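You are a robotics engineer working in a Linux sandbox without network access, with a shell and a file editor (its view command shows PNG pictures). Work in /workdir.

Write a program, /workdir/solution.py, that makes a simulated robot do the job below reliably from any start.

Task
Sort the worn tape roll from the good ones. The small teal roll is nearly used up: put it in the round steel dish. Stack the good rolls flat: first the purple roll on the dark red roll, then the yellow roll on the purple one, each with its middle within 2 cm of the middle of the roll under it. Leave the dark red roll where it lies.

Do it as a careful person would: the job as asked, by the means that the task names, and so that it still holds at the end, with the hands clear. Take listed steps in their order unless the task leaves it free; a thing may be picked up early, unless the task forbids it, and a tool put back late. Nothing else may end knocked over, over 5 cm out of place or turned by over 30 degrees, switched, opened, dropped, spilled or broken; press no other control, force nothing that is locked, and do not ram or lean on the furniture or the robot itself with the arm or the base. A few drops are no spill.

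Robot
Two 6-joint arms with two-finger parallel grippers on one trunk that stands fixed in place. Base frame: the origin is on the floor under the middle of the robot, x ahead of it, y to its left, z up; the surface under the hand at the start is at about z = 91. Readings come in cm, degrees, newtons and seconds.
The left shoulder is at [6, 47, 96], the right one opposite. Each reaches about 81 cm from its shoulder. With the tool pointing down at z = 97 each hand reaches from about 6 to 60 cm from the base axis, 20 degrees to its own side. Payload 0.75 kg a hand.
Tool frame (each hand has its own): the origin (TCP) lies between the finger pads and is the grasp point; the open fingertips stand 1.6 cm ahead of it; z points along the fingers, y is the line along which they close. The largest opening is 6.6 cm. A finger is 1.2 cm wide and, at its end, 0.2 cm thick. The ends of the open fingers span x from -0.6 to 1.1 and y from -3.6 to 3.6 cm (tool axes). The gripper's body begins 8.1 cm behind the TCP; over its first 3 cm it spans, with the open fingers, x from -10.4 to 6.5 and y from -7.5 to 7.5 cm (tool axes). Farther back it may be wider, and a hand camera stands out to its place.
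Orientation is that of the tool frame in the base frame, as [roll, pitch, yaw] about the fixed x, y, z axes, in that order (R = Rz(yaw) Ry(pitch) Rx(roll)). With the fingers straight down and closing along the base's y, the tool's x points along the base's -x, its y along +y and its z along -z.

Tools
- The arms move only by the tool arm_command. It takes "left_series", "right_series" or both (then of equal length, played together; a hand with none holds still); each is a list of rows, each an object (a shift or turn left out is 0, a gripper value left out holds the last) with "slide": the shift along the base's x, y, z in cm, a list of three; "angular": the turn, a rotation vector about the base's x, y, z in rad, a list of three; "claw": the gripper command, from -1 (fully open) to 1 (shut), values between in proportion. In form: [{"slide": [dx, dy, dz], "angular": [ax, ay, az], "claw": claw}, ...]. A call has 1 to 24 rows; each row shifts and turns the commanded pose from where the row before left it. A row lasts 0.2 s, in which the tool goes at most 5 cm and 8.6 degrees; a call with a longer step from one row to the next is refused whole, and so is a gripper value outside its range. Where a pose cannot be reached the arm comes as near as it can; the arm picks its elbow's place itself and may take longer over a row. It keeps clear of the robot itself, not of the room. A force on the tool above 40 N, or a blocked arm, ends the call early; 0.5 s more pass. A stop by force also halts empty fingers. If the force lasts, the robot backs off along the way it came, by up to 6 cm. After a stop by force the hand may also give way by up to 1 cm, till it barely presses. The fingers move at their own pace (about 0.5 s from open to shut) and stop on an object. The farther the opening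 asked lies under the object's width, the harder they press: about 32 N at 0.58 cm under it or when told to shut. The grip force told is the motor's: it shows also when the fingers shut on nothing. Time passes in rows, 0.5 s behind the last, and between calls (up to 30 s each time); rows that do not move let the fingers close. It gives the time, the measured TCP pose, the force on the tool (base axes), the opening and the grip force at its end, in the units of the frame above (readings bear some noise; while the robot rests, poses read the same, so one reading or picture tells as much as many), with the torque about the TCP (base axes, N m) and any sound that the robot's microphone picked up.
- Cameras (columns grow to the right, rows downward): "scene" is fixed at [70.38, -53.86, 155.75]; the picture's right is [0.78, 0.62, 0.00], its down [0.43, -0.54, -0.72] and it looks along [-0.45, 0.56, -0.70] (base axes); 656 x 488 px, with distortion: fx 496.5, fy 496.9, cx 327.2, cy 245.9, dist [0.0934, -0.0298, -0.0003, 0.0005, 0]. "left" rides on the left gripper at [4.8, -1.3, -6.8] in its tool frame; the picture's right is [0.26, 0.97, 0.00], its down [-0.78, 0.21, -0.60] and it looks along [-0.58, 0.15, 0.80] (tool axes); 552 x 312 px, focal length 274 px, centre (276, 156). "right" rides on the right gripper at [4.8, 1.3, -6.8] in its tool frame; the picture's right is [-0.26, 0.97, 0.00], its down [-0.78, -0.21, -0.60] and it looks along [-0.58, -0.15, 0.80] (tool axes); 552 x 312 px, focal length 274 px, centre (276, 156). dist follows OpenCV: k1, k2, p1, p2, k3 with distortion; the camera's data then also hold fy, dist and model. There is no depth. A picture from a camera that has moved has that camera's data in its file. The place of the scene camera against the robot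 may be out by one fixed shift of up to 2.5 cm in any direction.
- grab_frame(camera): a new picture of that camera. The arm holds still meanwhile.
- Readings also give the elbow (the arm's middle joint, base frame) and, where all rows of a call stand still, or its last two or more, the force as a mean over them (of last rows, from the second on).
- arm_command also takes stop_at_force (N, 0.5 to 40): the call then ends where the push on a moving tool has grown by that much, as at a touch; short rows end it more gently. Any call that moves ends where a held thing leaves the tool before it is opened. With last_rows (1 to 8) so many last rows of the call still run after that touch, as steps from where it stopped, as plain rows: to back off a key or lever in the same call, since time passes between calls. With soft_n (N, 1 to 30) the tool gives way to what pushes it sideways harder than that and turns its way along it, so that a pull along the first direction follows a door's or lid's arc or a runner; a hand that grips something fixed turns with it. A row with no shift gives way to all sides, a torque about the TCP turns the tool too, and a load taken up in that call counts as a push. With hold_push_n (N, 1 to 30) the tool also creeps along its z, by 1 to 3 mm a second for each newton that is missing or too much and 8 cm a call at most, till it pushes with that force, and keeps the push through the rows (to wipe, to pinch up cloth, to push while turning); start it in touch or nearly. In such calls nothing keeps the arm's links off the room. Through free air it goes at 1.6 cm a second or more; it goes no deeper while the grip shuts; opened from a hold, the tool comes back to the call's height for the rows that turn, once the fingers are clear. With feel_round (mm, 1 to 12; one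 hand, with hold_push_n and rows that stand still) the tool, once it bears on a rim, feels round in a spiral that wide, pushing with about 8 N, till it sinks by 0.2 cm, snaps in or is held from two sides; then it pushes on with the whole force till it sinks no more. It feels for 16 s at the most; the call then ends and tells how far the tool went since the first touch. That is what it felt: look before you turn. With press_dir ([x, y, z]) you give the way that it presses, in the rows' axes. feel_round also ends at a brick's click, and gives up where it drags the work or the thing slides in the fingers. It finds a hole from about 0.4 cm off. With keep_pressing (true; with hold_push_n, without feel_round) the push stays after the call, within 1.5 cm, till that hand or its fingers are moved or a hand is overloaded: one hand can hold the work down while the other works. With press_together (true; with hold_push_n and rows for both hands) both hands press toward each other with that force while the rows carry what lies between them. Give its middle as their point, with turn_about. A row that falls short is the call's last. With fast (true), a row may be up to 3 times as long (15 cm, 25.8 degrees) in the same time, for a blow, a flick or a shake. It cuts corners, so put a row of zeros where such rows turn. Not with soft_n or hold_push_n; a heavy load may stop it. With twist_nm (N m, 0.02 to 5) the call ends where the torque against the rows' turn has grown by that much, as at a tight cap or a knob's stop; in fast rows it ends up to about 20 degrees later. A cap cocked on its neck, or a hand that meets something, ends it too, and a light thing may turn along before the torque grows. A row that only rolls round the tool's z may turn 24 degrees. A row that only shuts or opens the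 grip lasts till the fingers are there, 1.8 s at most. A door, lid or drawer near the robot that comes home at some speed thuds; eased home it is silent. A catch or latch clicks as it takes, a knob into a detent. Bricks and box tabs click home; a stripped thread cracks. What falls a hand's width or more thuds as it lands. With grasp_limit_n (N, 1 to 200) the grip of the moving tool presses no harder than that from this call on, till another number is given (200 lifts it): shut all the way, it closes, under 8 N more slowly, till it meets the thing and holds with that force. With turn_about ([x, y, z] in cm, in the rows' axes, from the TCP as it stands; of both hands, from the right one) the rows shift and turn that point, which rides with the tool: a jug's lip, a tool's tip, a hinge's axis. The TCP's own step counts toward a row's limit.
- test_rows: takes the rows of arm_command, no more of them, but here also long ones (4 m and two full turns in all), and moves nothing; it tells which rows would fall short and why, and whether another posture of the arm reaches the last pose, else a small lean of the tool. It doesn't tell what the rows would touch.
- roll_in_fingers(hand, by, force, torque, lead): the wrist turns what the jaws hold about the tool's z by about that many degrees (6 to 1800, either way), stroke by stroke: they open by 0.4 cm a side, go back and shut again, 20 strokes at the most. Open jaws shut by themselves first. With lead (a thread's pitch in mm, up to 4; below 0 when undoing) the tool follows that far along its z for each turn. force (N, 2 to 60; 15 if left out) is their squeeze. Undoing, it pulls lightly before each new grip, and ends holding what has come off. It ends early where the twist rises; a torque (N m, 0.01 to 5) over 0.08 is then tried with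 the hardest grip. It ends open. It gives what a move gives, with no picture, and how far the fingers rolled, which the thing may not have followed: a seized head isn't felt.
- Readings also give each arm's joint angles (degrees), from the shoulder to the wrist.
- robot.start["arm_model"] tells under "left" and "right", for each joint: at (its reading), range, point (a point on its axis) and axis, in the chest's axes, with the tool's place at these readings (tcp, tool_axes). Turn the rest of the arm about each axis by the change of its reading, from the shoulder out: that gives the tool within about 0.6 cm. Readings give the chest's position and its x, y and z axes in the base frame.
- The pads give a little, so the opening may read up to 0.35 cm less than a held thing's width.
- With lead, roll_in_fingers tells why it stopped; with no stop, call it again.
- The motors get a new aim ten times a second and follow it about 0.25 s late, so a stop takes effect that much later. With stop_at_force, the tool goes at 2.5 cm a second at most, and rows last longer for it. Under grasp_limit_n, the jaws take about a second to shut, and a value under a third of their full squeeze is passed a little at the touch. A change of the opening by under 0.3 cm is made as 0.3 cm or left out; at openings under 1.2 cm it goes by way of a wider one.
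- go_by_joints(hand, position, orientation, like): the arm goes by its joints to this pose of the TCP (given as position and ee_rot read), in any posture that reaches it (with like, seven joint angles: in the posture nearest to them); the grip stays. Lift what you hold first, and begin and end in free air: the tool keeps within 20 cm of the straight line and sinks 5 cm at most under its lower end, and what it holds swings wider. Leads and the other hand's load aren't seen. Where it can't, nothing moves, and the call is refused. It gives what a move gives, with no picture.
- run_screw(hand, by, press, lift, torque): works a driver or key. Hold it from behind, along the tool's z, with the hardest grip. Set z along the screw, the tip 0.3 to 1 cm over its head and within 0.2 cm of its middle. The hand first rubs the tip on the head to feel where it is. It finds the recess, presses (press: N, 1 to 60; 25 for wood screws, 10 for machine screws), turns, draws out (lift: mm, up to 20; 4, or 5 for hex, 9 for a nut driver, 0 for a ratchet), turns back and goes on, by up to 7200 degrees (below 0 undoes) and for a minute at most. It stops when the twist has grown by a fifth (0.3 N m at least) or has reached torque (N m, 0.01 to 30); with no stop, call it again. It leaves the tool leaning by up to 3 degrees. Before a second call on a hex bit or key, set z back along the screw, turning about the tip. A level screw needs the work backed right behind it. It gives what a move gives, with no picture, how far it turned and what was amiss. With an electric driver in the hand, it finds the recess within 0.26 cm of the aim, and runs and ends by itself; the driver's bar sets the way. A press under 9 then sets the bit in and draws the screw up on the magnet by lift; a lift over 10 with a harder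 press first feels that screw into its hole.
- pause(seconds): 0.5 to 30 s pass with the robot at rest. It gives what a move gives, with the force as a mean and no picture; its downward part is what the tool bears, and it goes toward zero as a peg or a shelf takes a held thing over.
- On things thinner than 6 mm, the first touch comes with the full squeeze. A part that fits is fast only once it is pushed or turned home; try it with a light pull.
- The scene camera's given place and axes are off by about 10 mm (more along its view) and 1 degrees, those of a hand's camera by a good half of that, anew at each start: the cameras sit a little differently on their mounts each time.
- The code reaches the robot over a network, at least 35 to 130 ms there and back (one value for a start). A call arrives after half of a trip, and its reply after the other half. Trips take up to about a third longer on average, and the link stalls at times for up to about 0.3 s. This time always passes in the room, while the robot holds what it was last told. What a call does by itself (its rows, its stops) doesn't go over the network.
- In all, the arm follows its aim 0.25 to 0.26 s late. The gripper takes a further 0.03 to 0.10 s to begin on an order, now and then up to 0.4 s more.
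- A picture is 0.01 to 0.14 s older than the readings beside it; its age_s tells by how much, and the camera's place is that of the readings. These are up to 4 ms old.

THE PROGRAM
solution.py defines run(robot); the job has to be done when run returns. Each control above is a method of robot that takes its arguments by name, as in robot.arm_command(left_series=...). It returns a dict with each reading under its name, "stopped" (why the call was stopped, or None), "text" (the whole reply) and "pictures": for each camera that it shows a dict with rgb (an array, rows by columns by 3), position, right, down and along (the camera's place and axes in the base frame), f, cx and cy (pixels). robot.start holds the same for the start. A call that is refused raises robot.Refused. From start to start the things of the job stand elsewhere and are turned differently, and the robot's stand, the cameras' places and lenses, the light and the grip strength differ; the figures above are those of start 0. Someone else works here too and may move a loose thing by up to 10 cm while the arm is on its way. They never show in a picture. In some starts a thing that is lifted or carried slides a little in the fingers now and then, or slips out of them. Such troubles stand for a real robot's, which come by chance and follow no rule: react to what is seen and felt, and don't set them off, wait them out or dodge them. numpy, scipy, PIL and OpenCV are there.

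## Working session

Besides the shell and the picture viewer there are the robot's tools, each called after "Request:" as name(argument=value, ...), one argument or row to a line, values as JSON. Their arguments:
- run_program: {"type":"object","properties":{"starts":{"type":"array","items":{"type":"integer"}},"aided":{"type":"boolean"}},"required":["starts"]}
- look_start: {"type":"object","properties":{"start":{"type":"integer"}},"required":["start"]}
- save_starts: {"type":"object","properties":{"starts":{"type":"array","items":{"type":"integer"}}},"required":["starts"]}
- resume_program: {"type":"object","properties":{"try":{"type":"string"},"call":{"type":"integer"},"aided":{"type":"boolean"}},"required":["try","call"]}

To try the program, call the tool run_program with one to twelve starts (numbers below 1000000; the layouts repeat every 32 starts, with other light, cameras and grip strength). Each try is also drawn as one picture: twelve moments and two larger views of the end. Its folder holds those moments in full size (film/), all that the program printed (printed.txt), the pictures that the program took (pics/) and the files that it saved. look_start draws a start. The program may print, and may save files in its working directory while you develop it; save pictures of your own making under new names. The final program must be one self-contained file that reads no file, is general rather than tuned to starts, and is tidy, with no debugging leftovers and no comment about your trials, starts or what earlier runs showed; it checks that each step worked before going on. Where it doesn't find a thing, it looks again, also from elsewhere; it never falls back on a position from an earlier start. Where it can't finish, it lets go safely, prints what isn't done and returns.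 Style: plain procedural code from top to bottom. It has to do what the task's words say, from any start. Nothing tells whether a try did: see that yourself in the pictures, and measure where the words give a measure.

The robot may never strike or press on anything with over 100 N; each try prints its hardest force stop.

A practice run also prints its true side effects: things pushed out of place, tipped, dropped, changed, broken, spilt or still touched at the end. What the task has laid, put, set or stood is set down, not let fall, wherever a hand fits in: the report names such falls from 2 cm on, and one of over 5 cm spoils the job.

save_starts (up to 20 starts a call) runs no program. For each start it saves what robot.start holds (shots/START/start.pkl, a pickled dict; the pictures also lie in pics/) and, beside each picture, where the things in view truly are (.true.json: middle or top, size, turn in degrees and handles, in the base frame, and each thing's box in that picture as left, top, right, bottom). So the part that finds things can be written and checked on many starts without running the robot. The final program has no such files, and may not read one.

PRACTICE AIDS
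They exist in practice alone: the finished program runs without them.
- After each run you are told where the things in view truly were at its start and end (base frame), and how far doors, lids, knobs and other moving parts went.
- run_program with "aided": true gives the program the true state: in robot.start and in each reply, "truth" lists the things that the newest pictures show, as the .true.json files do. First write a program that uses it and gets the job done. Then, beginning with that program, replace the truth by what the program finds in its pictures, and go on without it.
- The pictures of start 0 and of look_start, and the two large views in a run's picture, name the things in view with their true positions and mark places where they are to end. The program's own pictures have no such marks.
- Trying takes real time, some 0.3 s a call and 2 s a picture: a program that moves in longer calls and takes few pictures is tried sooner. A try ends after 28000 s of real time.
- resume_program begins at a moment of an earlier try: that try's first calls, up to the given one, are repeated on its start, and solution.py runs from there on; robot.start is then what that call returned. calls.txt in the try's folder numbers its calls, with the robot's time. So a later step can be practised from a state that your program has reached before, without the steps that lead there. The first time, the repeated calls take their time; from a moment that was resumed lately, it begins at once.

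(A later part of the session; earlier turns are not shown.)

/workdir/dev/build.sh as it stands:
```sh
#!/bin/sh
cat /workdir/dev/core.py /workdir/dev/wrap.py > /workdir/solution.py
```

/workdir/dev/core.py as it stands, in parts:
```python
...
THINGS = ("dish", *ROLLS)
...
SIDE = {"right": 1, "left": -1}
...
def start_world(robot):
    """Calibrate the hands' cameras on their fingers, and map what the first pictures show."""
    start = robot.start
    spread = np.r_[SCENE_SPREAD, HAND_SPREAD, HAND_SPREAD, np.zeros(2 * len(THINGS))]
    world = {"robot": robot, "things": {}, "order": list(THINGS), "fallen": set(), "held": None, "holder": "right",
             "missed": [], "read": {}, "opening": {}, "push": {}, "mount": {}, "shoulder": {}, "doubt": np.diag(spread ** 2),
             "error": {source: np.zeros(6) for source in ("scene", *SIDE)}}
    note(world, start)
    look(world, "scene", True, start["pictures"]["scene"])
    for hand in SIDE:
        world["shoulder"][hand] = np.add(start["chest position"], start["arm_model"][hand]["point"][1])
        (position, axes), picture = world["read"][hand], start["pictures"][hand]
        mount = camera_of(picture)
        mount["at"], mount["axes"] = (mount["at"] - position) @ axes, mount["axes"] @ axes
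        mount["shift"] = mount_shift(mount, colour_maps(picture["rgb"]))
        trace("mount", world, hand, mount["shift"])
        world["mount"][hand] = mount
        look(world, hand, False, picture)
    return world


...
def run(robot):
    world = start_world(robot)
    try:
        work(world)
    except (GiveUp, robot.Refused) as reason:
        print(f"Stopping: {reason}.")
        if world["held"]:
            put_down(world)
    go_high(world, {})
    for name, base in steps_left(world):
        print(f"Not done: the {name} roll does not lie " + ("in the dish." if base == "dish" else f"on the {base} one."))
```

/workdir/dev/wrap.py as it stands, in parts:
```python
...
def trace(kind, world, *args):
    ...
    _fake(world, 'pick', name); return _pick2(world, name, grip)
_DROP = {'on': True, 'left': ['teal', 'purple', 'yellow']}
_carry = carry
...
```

```bash
cd /workdir && cut -c1-330 runs/013_start38/trace.txt
```

```text
0s #0 p0 scene e[0.0 -0.0 1.6 -0.0 -0.2 -0.0] teal 131/2 x0,0 (33.0,-0.4,93.4|-1.3,-0,1) d(1.5,0.4,0.0)  yellow 124/18 x1,1 (44.6,-29.1,93.4|-1.2,-0,-1) d(0.9,-0.1,0.0)  purple 126/3 x0,0 (33.5,-12.4,93.4|0.3,-0,1) d(1.3,0.2,0.0)  red 129/3 x0,0 (46.4,-7.9,93.4|-0.1,-0,-0) d(1.4,0.1,0.0)  dish 61/0 x0,0 (38.5,16.2,95.2|0.0,0,0) 
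0s #0 mount right [0.6 0.1 0.2] open [6.59, 6.59]
0s #0 p0 right e[0.1 0.1 0.1 -0.5 -4.3 0.5] teal 49/1 x72,2 (32.1,-1.8,93.4|-0.2,-0,6) d(0.6,-1.0,0.0)  yellow 94/5 x1 (43.5,-30.4,93.4|-0.6,1,2) d(-0.2,-1.4,0.0)  purple 96/2 x1 (32.5,-13.6,93.4|0.3,2,1) d(0.3,-1.0,0.0)  red 54/3 x0 (45.4,-9.3,93.4|0.1,1,-1) d(0.4,-1.3,0.0)
0s #0 mount left [0.4 0.4 -0.5] open [6.59, 6.59]
0s #0 p0 left e[0.3 -0.4 -0.0 -0.0 -0.4 -2.3] teal 105/1 x3 (31.5,-1.2,93.4|0.2,-1,-0) d(0.0,-0.4,0.0)  purple 37/0 x2 (32.1,-13.0,93.4|-0.4,-1,-0) d(-0.1,-0.4,0.0)
8s #3 p1 left e[0.3 -0.4 0.0 1.0 -1.3 -2.0] teal 53/0 x1 (31.5,-1.2,93.4|0.2,-2,2) d(-0.0,-0.4,0.0)  dish 67/0 x0 (36.6,16.0,95.2|0.0,0,0) d(-0.1,0.4,0.0)
11s #5 p2 left e[0.2 -0.6 -0.0 1.2 -1.2 -2.1] teal 134/0 x0 (31.5,-1.0,93.4|0.1,-1,1) d(0.0,-0.2,0.0)
11s #5 plan teal dish True {cost=21.00 hand=left skew=20 lean=15} [36.6 16.0 94.8 0.0 0.0] open [6.59, 6.59]
14s #8 p3 left e[0.1 -0.6 -0.1 0.7 -1.5 -1.8] teal 109/0 x0 (31.6,-1.1,93.4|0.1,1,1) d(0.1,-0.3,0.0)
      descend 4.0>1.01f-4 3.0>0.47f8 2.5>1.18f6 1.3>0.61f6 0.7>0.43f6 0.3>0.21f7
20s #15 p4 left e[0.2 -0.5 -0.1 0.6 -1.7 -1.8] teal 100/0 x0 (31.6,-1.1,93.4|-0.1,0,0) d(0.1,-0.3,0.0)
20s #15 grip off [0.1 -0.0 -0.1] open [6.59, 4.1]
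22s #16 pick teal True open [6.59, 1.4]
26s #20 p5 left e[0.2 -0.5 -0.1 0.6 -1.7 -1.8] teal* 73/3 x (31.6,-1.4,99.5;-2,0) d(0.1,-0.2,0.0) T2
30s #22 FAKE drop teal 3.4
32s #24 let go teal open [6.59, 0.0]
41s #30 p6 left e[0.2 -0.5 -0.1 2.6 -1.3 -1.5] teal 88/13 x1 (36.0,14.2,94.8|0.4,-4,-2) d(-0.2,0.2,0.0)  dish 66/0 x1 (36.6,15.6,95.2|0.0,0,0) d(-0.1,0.0,0.0)
42s #32 p7 left e[0.2 -0.4 -0.1 2.8 -1.1 -1.3] teal 100/10 x1 (36.1,14.2,94.8|-0.1,-1,-1) d(-0.1,0.2,0.0)
42s #32 plan teal dish True {cost=22.30 hand=left skew=20 lean=15} [36.6 15.6 94.8 0.0 0.0] open [6.59, 6.59]
47s #36 p8 left e[0.1 -0.3 -0.2 2.0 -1.7 -1.0] teal 76/7 x1 (36.2,14.0,94.8|0.1,2,1) d(-0.0,-0.0,0.0)
      descend 3.9>0.97f-4 2.9>0.51f6 2.4>1.09f7 1.3>0.53f8 0.8>0.33f9 0.4>0.31f9 0.1>0.31f10
54s #44 p9 left e[0.2 -0.1 -0.2 0.1 0.1 -0.9] teal 63/0 x6 (36.0,13.8,94.8|0.1,4,-4) d(0.1,-0.0,-0.3) T6
54s #44 grip off [-0.3 -0.4 0.2] open [6.59, 4.06]
55s #45 pick teal True open [6.59, 1.48]
58s #48 p10 left e[0.2 -0.1 -0.2 0.1 0.1 -0.9] teal* 61/11 x (36.2,13.6,99.0;-4,1) d(0.1,0.0,-0.2) T3
63s #51 p11 left e[0.2 -0.1 -0.2 0.1 0.1 -0.9] teal* 67/0 x (37.2,15.5,99.7;-1,-0) d(0.0,0.0,-0.3) T2
63s #52 p12 right e[-0.2 0.3 -0.1 -2.7 -4.6 0.2] teal* 87/3 x2 (37.2,15.6,99.8;-1,-1) d(0.0,0.1,-0.2) T2  red 21/6 x4 (45.2,-8.4,93.4|-0.6,-6,6) d(0.2,-0.4,0.0)  dish 48/0 x0 (36.7,15.4,95.2|0.0,0,0) d(-0.0,-0.2,0.0)
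63s #52 aim True [0.1 -0.0 0.0 0.0 0.0] open [6.59, 1.4]
      descend 5.0>-0.01f1 5.0>0.60f4 4.4>0.62f1 3.8>0.80f6 3.0>1.05f5 1.9>1.15f5 0.8>0.35f5 0.4>0.24f6 0.2>0.25f10 -0.1>0.00f15 -0.1>0.01f20 -0.6>-0.01f5 -0.2>-0.02f0 -0.2>-0.03f-1 -0.2>-0.03f-3 -0.2>-0.06f-5
77s #69 p13 left e[0.2 -0.1 -0.1 0.8 -0.4 -0.9] teal* 55/1 x (36.9,15.9,94.8;1,1) d(0.0,0.1,-0.1) T2
77s #69 lowered True [-0.4 0.2 0.0 1.3 1.2] open [6.59, 1.4]
77s #69 let go teal open [6.59, 1.4]
82s #73 p14 left e[0.2 -0.1 -0.1 0.5 -0.9 -1.0] teal 75/0 x0 (36.9,15.9,94.8|0.0,1,2) d(0.1,0.1,0.0)
86s #76 p15 right e[-0.2 0.5 -0.3 -3.5 -4.7 0.3] teal 90/18 x2 (36.9,15.7,94.8|1.0,0,0) d(0.1,-0.1,0.0)  dish 63/0 x0 (36.7,15.4,95.2|0.0,0,0) d(0.0,-0.2,0.0)
90s #79 p16 left e[0.3 -0.3 -0.2 1.8 -1.1 -0.8] teal 89/6 x1 (36.9,15.7,94.8|0.3,-3,0) d(0.1,-0.1,0.0)  dish 63/0 x0 (36.6,15.3,95.2|0.0,0,0) d(-0.1,-0.3,0.0)
93s #81 p17 right e[-0.3 0.2 -0.0 -2.7 -5.5 1.2] yellow 27/0 x0 (43.6,-29.4,93.4|0.1,-1,1) d(-0.1,-0.4,0.0)  purple 47/24 x0 (32.4,-12.7,93.4|-0.0,0,-0) d(0.2,-0.1,0.0)  red 128/4 x1 (45.2,-8.3,93.4|-0.4,-3,1) d(0.2,-0.3,0.0)
96s #83 p18 right e[-0.2 0.3 -0.1 -2.0 -5.7 1.3] purple 130/0 x1 (32.3,-12.8,93.4|0.0,-2,-1) d(0.1,-0.2,0.0)
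96s #83 plan purple red True {cost=21.00 hand=right skew=20 lean=15} [45.1 -8.3 95.8 0.0 0.0] open [6.59, 6.59]
100s #87 p19 right e[-0.1 0.4 -0.1 -1.7 -5.2 1.8] purple 109/0 x1 (32.2,-12.9,93.4|0.1,-1,-1) d(0.0,-0.3,0.0)
      descend 4.0>0.66f8 3.3>0.78f7 2.6>0.96f6 1.6>0.98f7 0.6>0.39f7 0.2>0.27f8
106s #94 p20 right e[-0.1 0.4 -0.0 -1.4 -4.9 1.8] purple 84/0 x0 (32.2,-12.9,93.4|-0.0,-1,-1) d(0.0,-0.3,0.0)
106s #94 grip off [-0.1 -0.1 -0.0] open [4.41, 6.59]
108s #95 pick purple True open [1.29, 6.59]
110s #98 p21 right e[-0.1 0.4 -0.0 -1.4 -4.9 1.8] purple* 64/1 x (32.2,-12.5,97.7;0,-0) d(-0.0,-0.3,0.0) T1
114s #100 FAKE drop purple 4.6
116s #102 let go purple open [0.0, 6.59]
127s #110 p22 right e[-0.1 0.2 -0.1 -1.6 -4.9 1.7] purple 118/18 x114,107 (39.5,-10.2,95.1;11,-25) d(-0.4,-0.1,-0.0) T26  red 77/0 x1 (45.1,-8.2,93.4|0.1,-2,-0) d(0.1,-0.2,0.0)
129s #112 p23 right e[-0.1 0.2 -0.0 -1.3 -5.2 1.6] purple 123/7 x107 (39.4,-10.5,95.0;10,-24) d(-0.5,-0.4,-0.1) T26  red 46/0 x0 (45.1,-8.2,93.4|-0.2,-1,1) d(0.1,-0.2,0.0)
129s #112 plan purple red True {cost=21.00 hand=right skew=20 lean=15} [45.1 -8.2 95.8 0.0 0.0] open [6.55, 6.59]
133s #116 p24 right e[-0.2 0.5 -0.0 -1.8 -5.8 2.9] purple 88/1 x133 (39.6,-10.9,94.8;9,-26) d(-0.3,-0.8,-0.3) T26  red 34/2 x2 (45.2,-8.3,93.4|-0.1,1,1) d(0.2,-0.3,0.0)
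      descend 4.2>0.95f5 3.3>0.45f7 2.8>0.98f8 1.9>1.02f7 0.8>0.54f7 0.3>0.23f8
140s #123 p25 right e[-0.2 0.5 -0.0 -1.8 -5.8 2.9] purple 76/1 x190 (39.6,-10.5,94.8;9,-26) d(-0.3,-0.4,-0.3) T26
140s #123 grip off [-0.0 0.2 -0.2] open [4.37, 6.59]
141s #124 pick purple True open [1.48, 6.59]
145s #128 p26 right e[-0.2 0.5 -0.0 -1.8 -5.8 2.9] purple* 62/2 x (40.2,-10.4,97.5;12,-17) d(-0.2,-0.5,-0.3) T20
151s #132 p27 right e[-0.2 0.5 -0.0 -1.8 -5.8 2.9] purple* 59/3 x (45.3,-8.3,97.6;0,0) d(-0.1,-0.2,0.2) T2
151s #133 p28 left e[0.1 -0.2 -0.1 1.0 -2.0 -1.5] purple* 77/8 x1 (45.5,-8.2,97.6;0,1) d(0.1,-0.1,0.2) T2  teal 20/0 x0 (36.9,15.6,94.8|0.1,-0,0) d(0.1,-0.2,0.0)  red 29/2 x0 (45.2,-8.3,93.4|-0.2,-3,1) d(0.1,-0.3,0.0)
151s #133 aim True [-0.0 0.0 0.0 0.0 0.0] open [1.29, 6.59]
      descend 1.8>1.63f10 0.2>0.10f11 0.1>0.02f13 0.1>0.00f15 -0.6>0.00f0 -0.2>-0.04f-6
157s #140 p29 right e[-0.1 0.6 -0.0 -1.5 -5.0 3.0] purple* 61/3 x (45.3,-8.4,96.0;-0,-1) d(-0.0,-0.1,0.2) T1
157s #140 lowered True [0.1 -0.1 0.2 -0.4 -0.6] open [1.33, 6.59]
157s #140 let go purple open [1.33, 6.59]
161s #144 p30 right e[-0.1 0.6 -0.1 -1.5 -4.5 3.1] purple 97/0 x0 (45.3,-8.5,95.8|0.2,-0,-1) d(-0.0,-0.2,0.0)
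164s #146 p31 left e[0.0 -0.2 -0.2 0.9 -2.5 -1.7] purple 142/2 x0 (45.3,-8.5,95.8|0.1,0,1) d(0.0,-0.2,0.0)  yellow 78/2 x1 (43.8,-29.5,93.4|-0.4,1,1) d(0.1,-0.5,0.0)  red 31/0 x0 (45.2,-8.3,93.4|-0.4,-0,1) d(0.1,-0.3,0.0)
169s #149 p32 right e[-0.1 0.0 -0.5 -4.5 -3.4 -0.3] purple 138/1 x5 (45.4,-8.4,95.8|1.4,2,-0) d(0.1,-0.1,0.0)  teal 80/10 x1 (36.9,15.6,94.8|0.4,-0,-2) d(0.1,-0.2,0.0)  yellow 61/0 x2 (43.9,-29.1,93.4|0.5,-1,-1) d(0.2,-0.1,0.0)  red 33/0 x0 (45.2,-8.1,93.4|-0.1,-1,-0) d(0.1,-0.1,0.0)
171s #151 p33 right e[-0.2 0.2 -0.2 -1.9 -4.9 1.5] purple 123/0 x5 (45.4,-8.5,95.8|-0.5,-5,3) d(0.1,-0.2,0.0)  yellow 23/0 x1 (43.8,-29.1,93.4|0.0,-1,1) d(0.1,-0.1,0.0)  red 21/0 x0 (45.2,-8.2,93.4|-0.2,-0,-0) d(0.1,-0.2,0.0)
174s #153 p34 right e[-0.2 -0.1 -0.1 -2.6 -5.0 1.3] yellow 130/5 x2 (43.9,-28.9,93.4|-0.2,0,0) d(0.2,0.1,0.0)
174s #153 plan yellow purple True {cost=21.00 hand=right skew=20 lean=15} [45.4 -8.5 98.2 0.0 0.0] open [6.59, 6.59]
178s #157 p35 right e[-0.0 0.2 -0.0 -2.9 -4.8 1.8] yellow 100/5 x1 (43.8,-29.1,93.4|-0.2,0,-0) d(0.1,-0.1,0.0)
      descend 4.1>1.05f5 3.1>1.12f5 2.0>0.34f8 1.6>0.95f8 0.7>0.53f4 0.1>0.09f7
184s #164 p36 right e[-0.0 0.2 0.1 -3.0 -4.6 1.8] yellow 81/13 x0 (43.8,-29.1,93.4|-0.2,0,-1) d(0.1,-0.1,0.0)
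184s #164 grip off [-0.2 -0.1 -0.1] open [4.29, 6.59]
186s #165 pick yellow True open [1.48, 6.59]
189s #168 p37 right e[-0.0 0.2 0.1 -3.0 -4.6 1.8] yellow* 67/7 x (44.2,-28.8,100.1;1,-1) d(0.0,-0.1,0.0) T1
194s #171 FAKE drop yellow 5.0
195s #172 TRUTH purple moved [45.3, -8.3, 94.6] -> [45.6, -6.9, 94.6] tilt 0
196s #174 p38 right e[-0.0 0.2 0.1 -3.0 -4.6 1.8] yellow* 78/3 x (44.9,-13.2,97.3;34,-16) d(-0.2,-1.1,-0.1) T39
201s #177 p39 right e[-0.0 0.2 0.1 -3.0 -4.6 1.8] yellow* 70/12 x (45.5,-8.4,101.8;24,-11) d(-0.1,-1.2,0.2) T28
201s #178 p40 left e[0.0 -0.5 -0.1 0.5 -2.8 -2.8] yellow* 96/20 x0 (45.3,-8.4,101.7;25,-11) d(-0.3,-1.2,0.1) T28  purple 68/0 x7 (45.6,-7.8,95.8|0.5,-3,1) d(-0.3,-1.4,0.0)  teal 26/0 x4 (37.1,15.3,94.8|-0.3,-0,0) d(0.3,-0.5,0.0)  red 28/0 x5 (45.0,-8.4,93.4|0.4,-0,-1) d(-0.1,-0.7,0.0)
201s #178 aim True [0.3 0.7 0.0 0.0 0.0] open [1.21, 6.59]
      descend 1.7>1.02f8 0.6>0.23f-5 0.4>0.46f8 -0.0>0.42f12 -0.5>0.71f12
206s #184 p41 right e[-0.3 0.2 0.1 -2.3 -4.3 1.6] yellow* 69/9 x (45.4,-7.8,99.2;11,-7) d(-0.3,-0.9,0.1) T13
206s #184 lowered False [-0.2 -0.0 1.0 10.8 -7.2] open [1.21, 6.59]
213s #189 p42 right e[-0.3 0.2 0.1 -2.3 -4.3 1.6] yellow* 67/12 x (44.9,-8.3,102.1;10,-7) d(-0.3,-0.9,0.2) T13
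      descend 7.1>0.56f4 6.5>0.13f3 6.4>0.87f7 5.5>1.01f6 4.5>1.02f7 3.5>1.01f7 2.5>0.88f7 1.6>1.06f7 0.5>0.39f5 0.1>0.17f8 -0.0>0.13f10 -0.2>0.25f9 -0.4>0.31f9 -0.7>0.17f14
230s #206 p43 right e[-0.3 0.2 0.1 -2.3 -4.3 1.6] yellow* 68/10 x (42.2,-25.7,93.5;-1,0) d(-0.4,-0.3,0.1)
230s #206 lowered False [0.2 0.3 0.1 -0.8 0.4] open [1.21, 6.59]
230s #206 let go yellow open [1.21, 6.59]
238s #213 p44 right e[-0.3 -0.2 -0.0 -2.4 -4.7 1.1] yellow 71/2 x0 (42.3,-26.3,93.4|0.1,0,1) d(-0.3,-0.9,0.0)  purple 129/0 x2 (45.7,-7.4,95.8|0.2,-1,-0) d(-0.2,-0.9,0.0)  red 35/0 x1 (45.0,-8.4,93.4|-0.1,-0,-0) d(-0.1,-0.7,0.0)
241s #215 p45 right e[-0.5 -0.5 -0.1 -2.5 -5.1 1.1] yellow 125/4 x3 (42.5,-25.9,93.4|0.0,-1,1) d(-0.1,-0.5,0.0)
241s #215 plan yellow purple True {cost=21.00 hand=right skew=20 lean=15} [45.7 -7.3 98.2 0.0 0.0] open [6.59, 6.59]
246s #219 p46 right e[-0.3 -0.3 0.0 -2.7 -4.9 1.7] yellow 93/9 x2 (42.4,-26.1,93.4|-0.2,0,-1) d(-0.2,-0.7,0.0)
      descend 4.0>0.97f4 3.1>0.89f6 2.2>0.58f8 1.6>0.98f7 0.6>0.36f8 0.3>0.37f8
252s #226 p47 right e[-0.3 -0.3 0.1 -2.8 -4.7 1.7] yellow 81/15 x0 (42.4,-26.1,93.4|-0.1,0,-0) d(-0.2,-0.7,0.0)
252s #226 grip off [-0.2 -0.1 0.0] open [4.29, 6.59]
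253s #227 pick yellow True open [1.33, 6.59]
256s #230 p48 right e[-0.3 -0.3 0.1 -2.8 -4.7 1.7] yellow* 70/4 x (42.5,-25.8,100.1;2,-1) d(-0.3,-0.7,0.0) T2
265s #236 p49 right e[-0.3 -0.3 0.1 -2.8 -4.7 1.7] yellow* 64/12 x (45.8,-7.1,99.9;0,-1) d(-0.1,-1.0,0.2) T1
265s #237 p50 left e[-0.0 -0.4 -0.3 0.3 -3.0 -2.7] yellow* 86/12 x1 (45.8,-6.9,99.8;1,-0) d(-0.1,-0.8,0.1) T1  purple 23/0 x0 (45.6,-7.3,95.8|0.2,-1,2) d(-0.3,-0.8,0.0)  teal 49/0 x0 (37.2,15.2,94.8|0.3,1,-1) d(0.4,-0.6,0.0)  red 25/1 x0 (45.0,-8.5,93.4|0.2,0,-1) d(-0.1,-0.8,0.0)
265s #237 aim True [0.0 0.0 0.0 0.0 0.0] open [1.33, 6.59]
      descend 1.6>1.03f6 0.6>0.41f6 0.2>0.12f3 0.1>0.01f11 0.1>0.01f16 -0.6>-0.01f-2 -0.2>-0.11f-8
272s #245 p51 right e[-0.3 -0.1 0.1 -2.1 -4.5 1.9] yellow* 67/10 x (45.7,-7.4,98.4;-0,0) d(-0.1,-0.8,0.1)
272s #245 lowered True [0.0 -0.0 0.2 -0.2 0.3] open [1.29, 6.59]
272s #245 let go yellow open [1.29, 6.59]
276s #248 p52 right e[-0.3 -0.1 -0.0 -2.5 -4.6 1.9] yellow 98/3 x0 (45.7,-7.5,98.2|0.1,1,0) d(-0.1,-0.9,0.0)
279s #250 p53 left e[-0.0 -0.4 -0.4 0.1 -3.0 -2.7] yellow 138/4 x1 (45.7,-7.4,98.2|0.2,1,0) d(-0.1,-0.8,0.0)  purple 21/2 x1 (45.6,-7.3,95.8|-1.7,0,6) d(-0.3,-0.8,0.0)  teal 31/0 x0 (37.2,15.2,94.8|-0.3,-0,0) d(0.4,-0.6,0.0)  red 27/0 x0 (45.0,-8.5,93.4|0.1,0,-1) d(-0.1,-0.8,0.0)
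283s #253 p54 right e[-0.5 -0.5 -0.4 -4.3 -4.0 -1.0] yellow 131/12 x5 (45.8,-7.3,98.2|1.1,-0,0) d(-0.0,-0.7,0.0)  purple 30/1 x0 (45.8,-7.2,95.8|-0.2,-0,1) d(-0.1,-0.7,0.0)  teal 97/16 x2 (37.0,15.1,94.8|0.4,-1,1) d(0.2,-0.7,0.0)  red 33/5 x0 (45.1,-8.4,93.4|-0.4,1,-1) d(0.0,-0.7,0.0)
286s #255 p55 left e[0.1 -0.5 -0.4 1.5 -2.4 -1.8] teal 91/5 x2 (37.0,15.2,94.8|0.4,-3,-2) d(0.2,-0.6,0.0)  dish 65/0 x1 (36.7,15.0,95.2|0.0,0,0) d(0.0,-0.6,0.0)
290s #257 p56 right e[-0.4 -0.0 -0.5 -3.0 -4.5 -0.8] teal 90/17 x2 (36.9,15.1,94.8|0.3,-2,1) d(0.1,-0.7,0.0)  dish 61/0 x0 (36.7,14.9,95.2|0.0,0,0) d(-0.0,-0.7,0.0)
293s #259 p57 left e[-0.1 -0.4 -0.5 0.4 -2.7 -1.7] yellow 138/5 x1 (45.8,-7.3,98.2|-0.2,2,1) d(-0.0,-0.7,0.0)  purple 24/1 x1 (45.8,-7.2,95.8|-1.6,0,5) d(-0.1,-0.7,0.0)  teal 53/0 x0 (36.9,15.1,94.8|0.1,1,-1) d(0.1,-0.7,0.0)  red 27/0 x0 (45.1,-8.4,93.4|-0.0,1,-1) d(-0.0,-0.7,0.0)
296s #261 p58 right e[-0.6 -0.5 -0.6 -4.2 -4.4 -0.9] yellow 135/7 x2 (45.8,-7.1,98.2|0.5,-1,0) d(0.0,-0.5,0.0)  purple 29/2 x0 (45.8,-7.0,95.8|0.0,0,-1) d(-0.1,-0.5,0.0)  teal 94/11 x1 (36.9,15.1,94.8|0.6,0,1) d(0.1,-0.7,0.0)  red 32/4 x1 (45.1,-8.3,93.4|-0.7,2,-1) d(0.0,-0.6,0.0)
298s #263 p59 right e[-0.4 -0.4 -0.1 -1.3 -5.1 0.3] yellow 126/5 x6 (45.8,-7.2,98.2|-0.8,-5,1) d(-0.0,-0.6,0.0)  teal 30/18 x120,8 (36.9,15.2,94.8|-2.3,4,3) d(0.1,-0.6,0.0)  red 32/0 x0 (45.1,-8.4,93.4|-0.2,-0,-0) d(-0.0,-0.7,0.0)
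298s #263 plan yellow red False {cost=21.00 hand=right skew=20 lean=15} [36.0 0.0 93.4 0.0 0.0] open [6.59, 6.59]
302s #266 p60 right e[-0.3 -0.0 -0.1 -1.7 -4.9 0.7] yellow 97/2 x2 (45.7,-7.3,98.2|-0.1,1,-0) d(-0.1,-0.7,0.0)
      descend 4.0>2.18f7 1.8>1.71f5 0.1>0.33f5
305s #270 p61 right e[-0.2 -0.0 -0.0 -1.7 -4.6 0.7] yellow 82/6 x0 (45.7,-7.3,98.2|-0.0,-0,-1) d(-0.1,-0.7,0.0)
305s #270 grip off [-0.1 -0.1 0.1] open [4.29, 6.59]
306s #271 pick yellow True open [1.4, 6.59]
308s #273 p62 right e[-0.2 -0.0 -0.0 -1.7 -4.6 0.7] yellow* 62/10 x (45.7,-7.0,101.1;2,-1) d(-0.1,-0.8,-0.0) T2
      descend 6.6>0.53f4 6.1>1.46f6 4.6>1.15f6 3.5>1.19f5 2.3>1.04f4 1.3>0.20f6 1.1>0.35f6 0.7>0.57f-1 0.1>0.02f8 0.1>0.07f12 -0.6>0.01f1 -0.2>0.02f-3 -0.2>0.00f-6
324s #290 p63 right e[-0.2 -0.0 -0.0 -1.7 -4.6 0.7] yellow* 61/0 x (35.9,-0.1,93.5;-1,-0) d(0.0,-0.9,0.1)
324s #290 lowered True [-0.1 -0.1 0.1 -1.1 -0.5] open [1.4, 6.59]
324s #290 let go yellow open [1.4, 6.59]
334s #298 p64 right e[-0.3 -0.2 -0.1 -1.6 -4.6 0.8] yellow 128/2 x0 (35.9,0.4,93.4|-0.0,-1,0) d(0.0,-0.4,0.0)  purple 125/0 x0 (45.8,-7.1,95.8|0.1,-0,-0) d(-0.1,-0.6,0.0)  red 30/0 x0 (45.0,-8.3,93.4|-0.1,0,-0) d(-0.1,-0.6,0.0)
334s #299 p65 right e[-0.3 -0.2 -0.1 -1.4 -4.6 0.8] yellow 125/4 x0 (35.9,0.4,93.4|-0.0,-1,0) d(0.0,-0.4,0.0)  purple 126/0 x0 (45.8,-7.1,95.8|0.1,-0,-0) d(-0.1,-0.6,0.0)  red 30/0 x0 (45.0,-8.3,93.4|-0.1,0,-0) d(-0.1,-0.6,0.0)
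334s #299 plan purple red True {cost=21.00 hand=right skew=20 lean=15} [45.0 -8.3 95.8 0.0 0.0] open [6.59, 6.59]
339s #303 p66 right e[-0.3 0.0 -0.0 -0.8 -4.4 1.0] yellow 110/10 x1 (35.9,0.3,93.4|-0.3,-1,-0) d(0.0,-0.5,0.0)  purple 88/1 x1 (45.8,-7.2,95.8|0.0,1,1) d(-0.1,-0.7,0.0)  red 20/0 x0 (45.0,-8.4,93.4|-0.1,0,-0) d(-0.1,-0.7,0.0)
      descend 4.1>0.95f7 3.2>1.17f7 2.0>1.20f6 0.8>0.37f6 0.4>0.21f5 0.2>0.17f6
345s #310 p67 right e[-0.3 0.0 -0.0 -1.1 -4.4 1.2] yellow 80/4 x0 (36.0,0.3,93.4|0.0,0,-0) d(0.1,-0.5,0.0)  purple 82/0 x0 (45.8,-7.2,95.8|-0.0,1,-0) d(-0.1,-0.7,0.0)
345s #310 grip off [-0.1 -0.1 -0.1] open [4.41, 6.59]
347s #311 pick purple True open [1.33, 6.59]
349s #314 p68 right e[-0.3 0.0 -0.0 -1.0 -4.4 1.2] purple* 64/0 x (45.9,-6.8,97.6;1,-1) d(-0.1,-0.8,0.0) T1  yellow 109/11 x0 (36.0,0.3,93.4|-0.0,-0,-0) d(0.1,-0.5,0.0)
355s #318 p69 right e[-0.3 0.0 -0.0 -1.1 -4.3 1.2] purple* 65/0 x (45.0,-8.3,97.7;0,0) d(-0.2,-0.7,0.0) T1  yellow 95/9 x0 (36.0,0.3,93.4|0.1,0,-0) d(0.1,-0.5,0.0)
355s #319 p70 left e[-0.1 -0.5 -0.2 0.7 -2.7 -2.0] purple* 90/1 x0 (45.0,-8.2,97.7;0,0) d(-0.2,-0.6,0.0) T1  yellow 127/12 x1 (35.9,0.2,93.4|-0.6,-1,1) d(-0.0,-0.6,0.0)  teal 35/0 x0 (36.9,15.2,94.8|0.2,-0,-0) d(0.1,-0.6,0.0)  red 26/2 x1 (45.0,-8.4,93.4|-0.4,-4,1) d(-0.1,-0.7,0.0)
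355s #319 aim True [-0.0 -0.0 0.0 0.0 0.0] open [1.33, 6.59]
      descend 1.9>1.02f3 0.9>0.00f4 0.9>0.55f4 0.4>0.19f3 0.2>0.18f3 -0.0>0.02f8 -0.0>-0.01f8 -0.0>0.00f10 -0.6>0.00f-2 -0.2>-0.01f-6
364s #330 p71 right e[-0.3 0.0 0.0 -1.2 -4.3 2.0] purple* 64/1 x (44.9,-8.5,95.9;1,-1) d(-0.2,-0.7,-0.0) T1  yellow 64/11 x0 (35.9,0.2,93.4|0.0,-0,-0) d(0.0,-0.6,0.0)
364s #330 lowered True [-0.1 -0.1 0.1 1.1 -1.3] open [1.33, 6.59]
364s #330 let go purple open [1.33, 6.59]
367s #333 p72 right e[-0.3 0.0 -0.0 -1.1 -4.4 1.9] purple 98/0 x0 (44.9,-8.5,95.8|0.1,1,0) d(-0.1,-0.7,0.0)  yellow 114/12 x1 (35.9,0.2,93.4|-0.0,-1,-0) d(-0.0,-0.6,0.0)
372s #336 p73 left e[-0.1 -0.5 -0.1 1.0 -2.8 -2.1] purple 142/2 x0 (44.9,-8.5,95.8|0.3,-0,1) d(-0.1,-0.7,0.0)  yellow 119/19 x0 (35.9,0.2,93.4|-0.4,-0,0) d(-0.0,-0.6,0.0)  red 31/0 x0 (45.0,-8.4,93.4|-0.1,-1,1) d(-0.1,-0.7,0.0)
376s #339 p74 right e[-0.4 -0.4 -0.3 -4.6 -3.7 -0.4] purple 139/1 x5 (45.0,-8.4,95.8|1.7,3,0) d(-0.0,-0.6,0.0)  yellow 134/1 x1 (35.9,0.3,93.4|-0.5,-1,0) d(0.0,-0.5,0.0)  teal 80/13 x2 (36.9,15.2,94.8|1.0,-0,-2) d(0.1,-0.6,0.0)  red 31/2 x1 (45.1,-8.2,93.4|-0.3,-0,-0) d(-0.0,-0.5,0.0)
378s #341 p75 right e[-0.3 -0.3 -0.2 -1.5 -4.2 0.3] purple 124/0 x4 (44.9,-8.5,95.8|-0.4,-5,0) d(-0.1,-0.7,0.0)  yellow 124/3 x1 (35.9,0.3,93.4|-0.2,-1,1) d(0.0,-0.5,0.0)
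380s #343 p76 right e[-0.3 -0.2 -0.1 0.6 -5.3 1.3] purple 21/0 x1 (44.9,-8.4,95.8|-0.1,-1,1) d(-0.1,-0.6,0.0)  yellow 125/2 x3 (35.9,0.3,93.4|-0.1,-4,1) d(0.0,-0.5,0.0)
380s #343 plan yellow purple True {cost=21.00 hand=right skew=20 lean=15} [44.9 -8.4 98.2 0.0 0.0] open [6.59, 6.59]
384s #346 p77 right e[-0.3 0.2 -0.1 0.0 -5.1 1.9] yellow 86/3 x2 (35.9,0.1,93.4|-0.0,1,-0) d(0.0,-0.7,0.0)
      descend 4.0>1.43f6 2.5>1.12f4 1.4>1.16f3 0.3>0.31f3
388s #351 p78 right e[-0.3 0.2 -0.1 -0.2 -4.8 1.9] yellow 72/3 x0 (35.9,0.1,93.4|-0.0,1,-1) d(0.0,-0.7,0.0)
388s #351 grip off [-0.0 -0.0 -0.0] open [4.29, 6.59]
389s #352 pick yellow True open [1.56, 6.59]
392s #355 p79 right e[-0.3 0.2 -0.1 -0.2 -4.8 1.9] yellow* 74/0 x (36.2,0.3,99.7;1,0) d(0.0,-0.7,0.0)
400s #360 p80 right e[-0.3 0.2 -0.1 -0.2 -4.8 1.9] yellow* 67/9 x (45.2,-8.5,100.1;1,-0) d(-0.2,-0.5,-0.0) T1
400s #361 p81 left e[-0.2 -0.6 -0.3 1.1 -3.0 -1.6] yellow* 88/8 x0 (45.3,-8.5,100.1;1,-0) d(-0.1,-0.5,-0.1) T1  purple 36/0 x1 (45.0,-8.4,95.8|0.2,1,3) d(-0.0,-0.6,0.0)  teal 36/0 x0 (36.9,15.2,94.8|0.0,-0,-0) d(0.1,-0.6,0.0)  red 27/2 x0 (45.1,-8.3,93.4|-0.4,-3,-0) d(-0.0,-0.6,0.0)
400s #361 aim True [0.0 0.0 0.0 0.0 0.0] open [1.52, 6.59]
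      descend 1.9>0.56f7 1.4>0.74f7 0.6>0.46f2 0.2>0.15f9 0.0>0.02f17 0.0>0.01f19 -0.6>-0.01f3 -0.2>-0.02f-2 -0.2>-0.05f-6
408s #371 p82 right e[-0.3 0.2 -0.0 -0.3 -4.8 1.9] yellow* 73/4 x (44.8,-8.3,98.2;1,0) d(-0.1,-0.5,0.0)
408s #371 lowered True [-0.2 0.1 0.0 1.1 0.4] open [1.52, 6.59]
408s #371 let go yellow open [1.52, 6.59]
411s #374 p83 right e[-0.2 0.2 -0.1 -1.7 -4.8 1.9] yellow 101/1 x1 (44.8,-8.4,98.2|0.1,3,0) d(-0.1,-0.6,0.0)
414s #376 p84 left e[-0.3 -0.5 -0.4 0.5 -3.1 -1.6] yellow 144/0 x1 (44.8,-8.4,98.2|0.1,2,0) d(-0.1,-0.6,0.0)  purple 28/5 x0 (45.0,-8.5,95.8|-0.1,1,3) d(-0.1,-0.7,0.0)  red 28/1 x0 (45.1,-8.4,93.4|-0.3,-1,0) d(0.0,-0.7,0.0)
419s #379 p85 right e[-0.4 -0.3 -0.4 -4.4 -4.3 -0.5] yellow 144/0 x6 (44.8,-8.3,98.2|1.3,0,0) d(-0.1,-0.5,0.0)  purple 31/1 x0 (45.0,-8.3,95.8|0.3,-0,-0) d(-0.1,-0.5,0.0)  teal 99/16 x1 (36.9,15.1,94.8|0.6,-1,1) d(0.1,-0.7,0.0)  red 30/3 x1 (45.2,-8.2,93.4|-0.8,1,-0) d(0.1,-0.5,0.0)
422s #381 p86 left e[-0.1 -0.6 -0.4 1.6 -2.3 -1.1] teal 88/2 x2 (36.8,15.2,94.8|0.3,-3,-2) d(0.0,-0.6,0.0)  dish 64/0 x0 (36.6,14.8,95.2|0.0,0,0) d(-0.1,-0.8,0.0)
425s #383 p87 right e[-0.3 -0.0 -0.6 -3.1 -4.6 -0.3] teal 95/12 x1 (36.8,15.1,94.8|0.2,-2,1) d(0.0,-0.7,0.0)  dish 65/0 x0 (36.5,14.7,95.2|0.0,0,0) d(-0.2,-0.9,0.0)
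428s #385 p88 left e[-0.2 -0.5 -0.5 0.6 -2.8 -1.2] yellow 144/0 x1 (44.9,-8.3,98.2|-0.3,2,1) d(-0.0,-0.5,0.0)  purple 28/3 x0 (45.0,-8.4,95.8|0.2,0,3) d(-0.1,-0.6,0.0)  teal 39/0 x0 (36.8,15.1,94.8|-0.2,-0,-0) d(0.0,-0.7,0.0)  red 27/2 x1 (45.1,-8.3,93.4|-0.4,-3,1) d(0.0,-0.6,0.0)
432s #387 p89 right e[-0.5 -0.4 -0.6 -4.2 -4.6 -0.5] yellow 142/2 x2 (44.9,-8.2,98.2|0.4,-1,0) d(-0.0,-0.4,0.0)  purple 31/0 x0 (45.0,-8.3,95.8|-0.4,-0,0) d(-0.1,-0.5,0.0)  teal 91/19 x1 (36.8,15.1,94.8|0.6,0,1) d(0.0,-0.7,0.0)  red 32/1 x2 (45.2,-8.1,93.4|-1.3,2,-1) d(0.1,-0.4,0.0)
435s #388 cpu 37.7
```

```bash
cd /workdir && sed -i "s/_DROP = {'on': True/_DROP = {'on': False/" dev/wrap.py && cp dev/core.py dev/core_v3.py && python3 - <<'E'
p='/workdir/dev/core.py'
s=open(p).read()
old='''    world = {"robot": robot, "things": {}, "order": list(THINGS), "fallen": set(), "held": None, "holder": "right",
             "missed": [], "read": {}, "opening": {}, "push": {}, "mount": {}, "shoulder": {}, "doubt": np.diag(spread ** 2),
             "error": {source: np.zeros(6) for source in ("scene", *SIDE)}}
'''
new='''    world = {"robot": robot, "things": {}, "order": list(THINGS), "fallen": set(), "missed": [],
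             "held": None, "holder": "right", "read": {}, "opening": {}, "push": {}, "mount": {}, "shoulder": {},
             "error": {source: np.zeros(6) for source in ("scene", *SIDE)}, "doubt": np.diag(spread ** 2)}
'''
assert old in s; s=s.replace(old,new)
old='''        print(f"Not done: the {name} roll does not lie " + ("in the dish." if base == "dish" else f"on the {base} one."))
'''
new='''        place = "in the dish" if base == "dish" else f"on the {base} roll"
        print(f"Not done: the {name} roll does not lie {place}.")
'''
assert old in s; s=s.replace(old,new)
open(p,'w').write(s)
E
cat > dev/final.sh <<'E'
#!/bin/sh
grep -v '^ *trace(' /workdir/dev/core.py > /workdir/solution.py
E
sh dev/final.sh && python3 -m py_compile solution.py && wc -l solution.py && awk 'length>120{print FILENAME": "FNR": "length}' solution.py; grep -n "trace\|open(\|truth" solution.py; python3 -m pyflakes solution.py 2>&1 | head; python3 - <<'E'
import ast,re
src=open('/workdir/solution.py').read()
t=ast.parse(src)
for n in t.body:
    names=[]
    if isinstance(n,(ast.FunctionDef,ast.ClassDef)): names=[n.name]
    elif isinstance(n,ast.Assign): names=[x.id for tg in n.targets for x in ast.walk(tg) if isinstance(x,ast.Name)]
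    for a in names:
        if len(re.findall(r'\b'+a+r'\b',src))<2: print('unused global',a)
    if isinstance(n,ast.FunctionDef):
        st={x.id for x in ast.walk(n) if isinstance(x,ast.Name) and isinstance(x.ctx,ast.Store)}|{a.arg for a in n.args.args}
        ld={x.id for x in ast.walk(n) if isinstance(x,ast.Name) and isinstance(x.ctx,ast.Load)}
        for v in st-ld-{'_'}: print('unused local',n.name,v)
E
grep -l "let go.*open \[.*0\.0" runs/0{0,1}*/trace.txt 2>/dev/null | grep -v "012_\|013_" | while read f; do echo $f; grep -B3 "let go.*\(\[0\.0[0-9]*,\|, 0\.0[0-9]*\]\)" $f | cut -c1-200; done
```

```text
1035 solution.py
python3.13: No module named pyflakes
unused local roll_guesses score
unused local absorb error
runs/007_start28/trace.txt
78s #60 pick purple True open [1.63, 6.61]
81s #63 p16 right e[0.0 -0.0 0.3 0.2 -1.8 0.4] purple* 42/0 x (42.1,-13.6,97.6;1,-1) d(0.2,-0.3,-0.0)
86s #65 STOP stopped in row 5 (right hand): the held thing left the tool; the commanded pose is now the measured one
86s #65 let go purple open [0.0, 6.61]
runs/008_start9/trace.txt
22s #16 grip off [-0.2 -0.1 -0.1] open [6.6, 4.09]
24s #17 pick teal True open [6.6, 1.29]
26s #18 STOP stopped in row 7 (left hand): the held thing left the tool; the commanded pose is now the measured one
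26s #18 let go teal open [6.6, 0.0]
runs/009_start16/trace.txt
83s #67 pick purple True open [1.66, 6.56]
86s #70 p18 right e[-0.1 -0.1 -0.3 -1.1 -2.1 -0.1] purple* 77/1 x (33.5,-13.1,97.6;-0,-0) d(-0.0,-0.3,-0.0) T1
88s #71 STOP stopped in row 6 (right hand): the held thing left the tool; the commanded pose is now the measured one
88s #71 let go purple open [0.0, 6.56]
runs/009_start21/trace.txt
19s #15 grip off [-0.1 0.0 0.1] open [6.59, 4.1]
21s #16 pick teal True open [6.59, 1.44]
23s #17 STOP stopped in row 6 (left hand): the held thing left the tool; the commanded pose is now the measured one
23s #17 let go teal open [6.59, 0.0]
runs/010_start23/trace.txt
213s #177 grip off [-0.0 -0.2 -0.0] open [4.29, 6.59]
214s #178 pick yellow True open [1.76, 6.59]
219s #180 STOP stopped in row 4 (right hand): the held thing left the tool; the commanded pose is now the measured one
219s #180 let go yellow open [0.0, 6.59]
```

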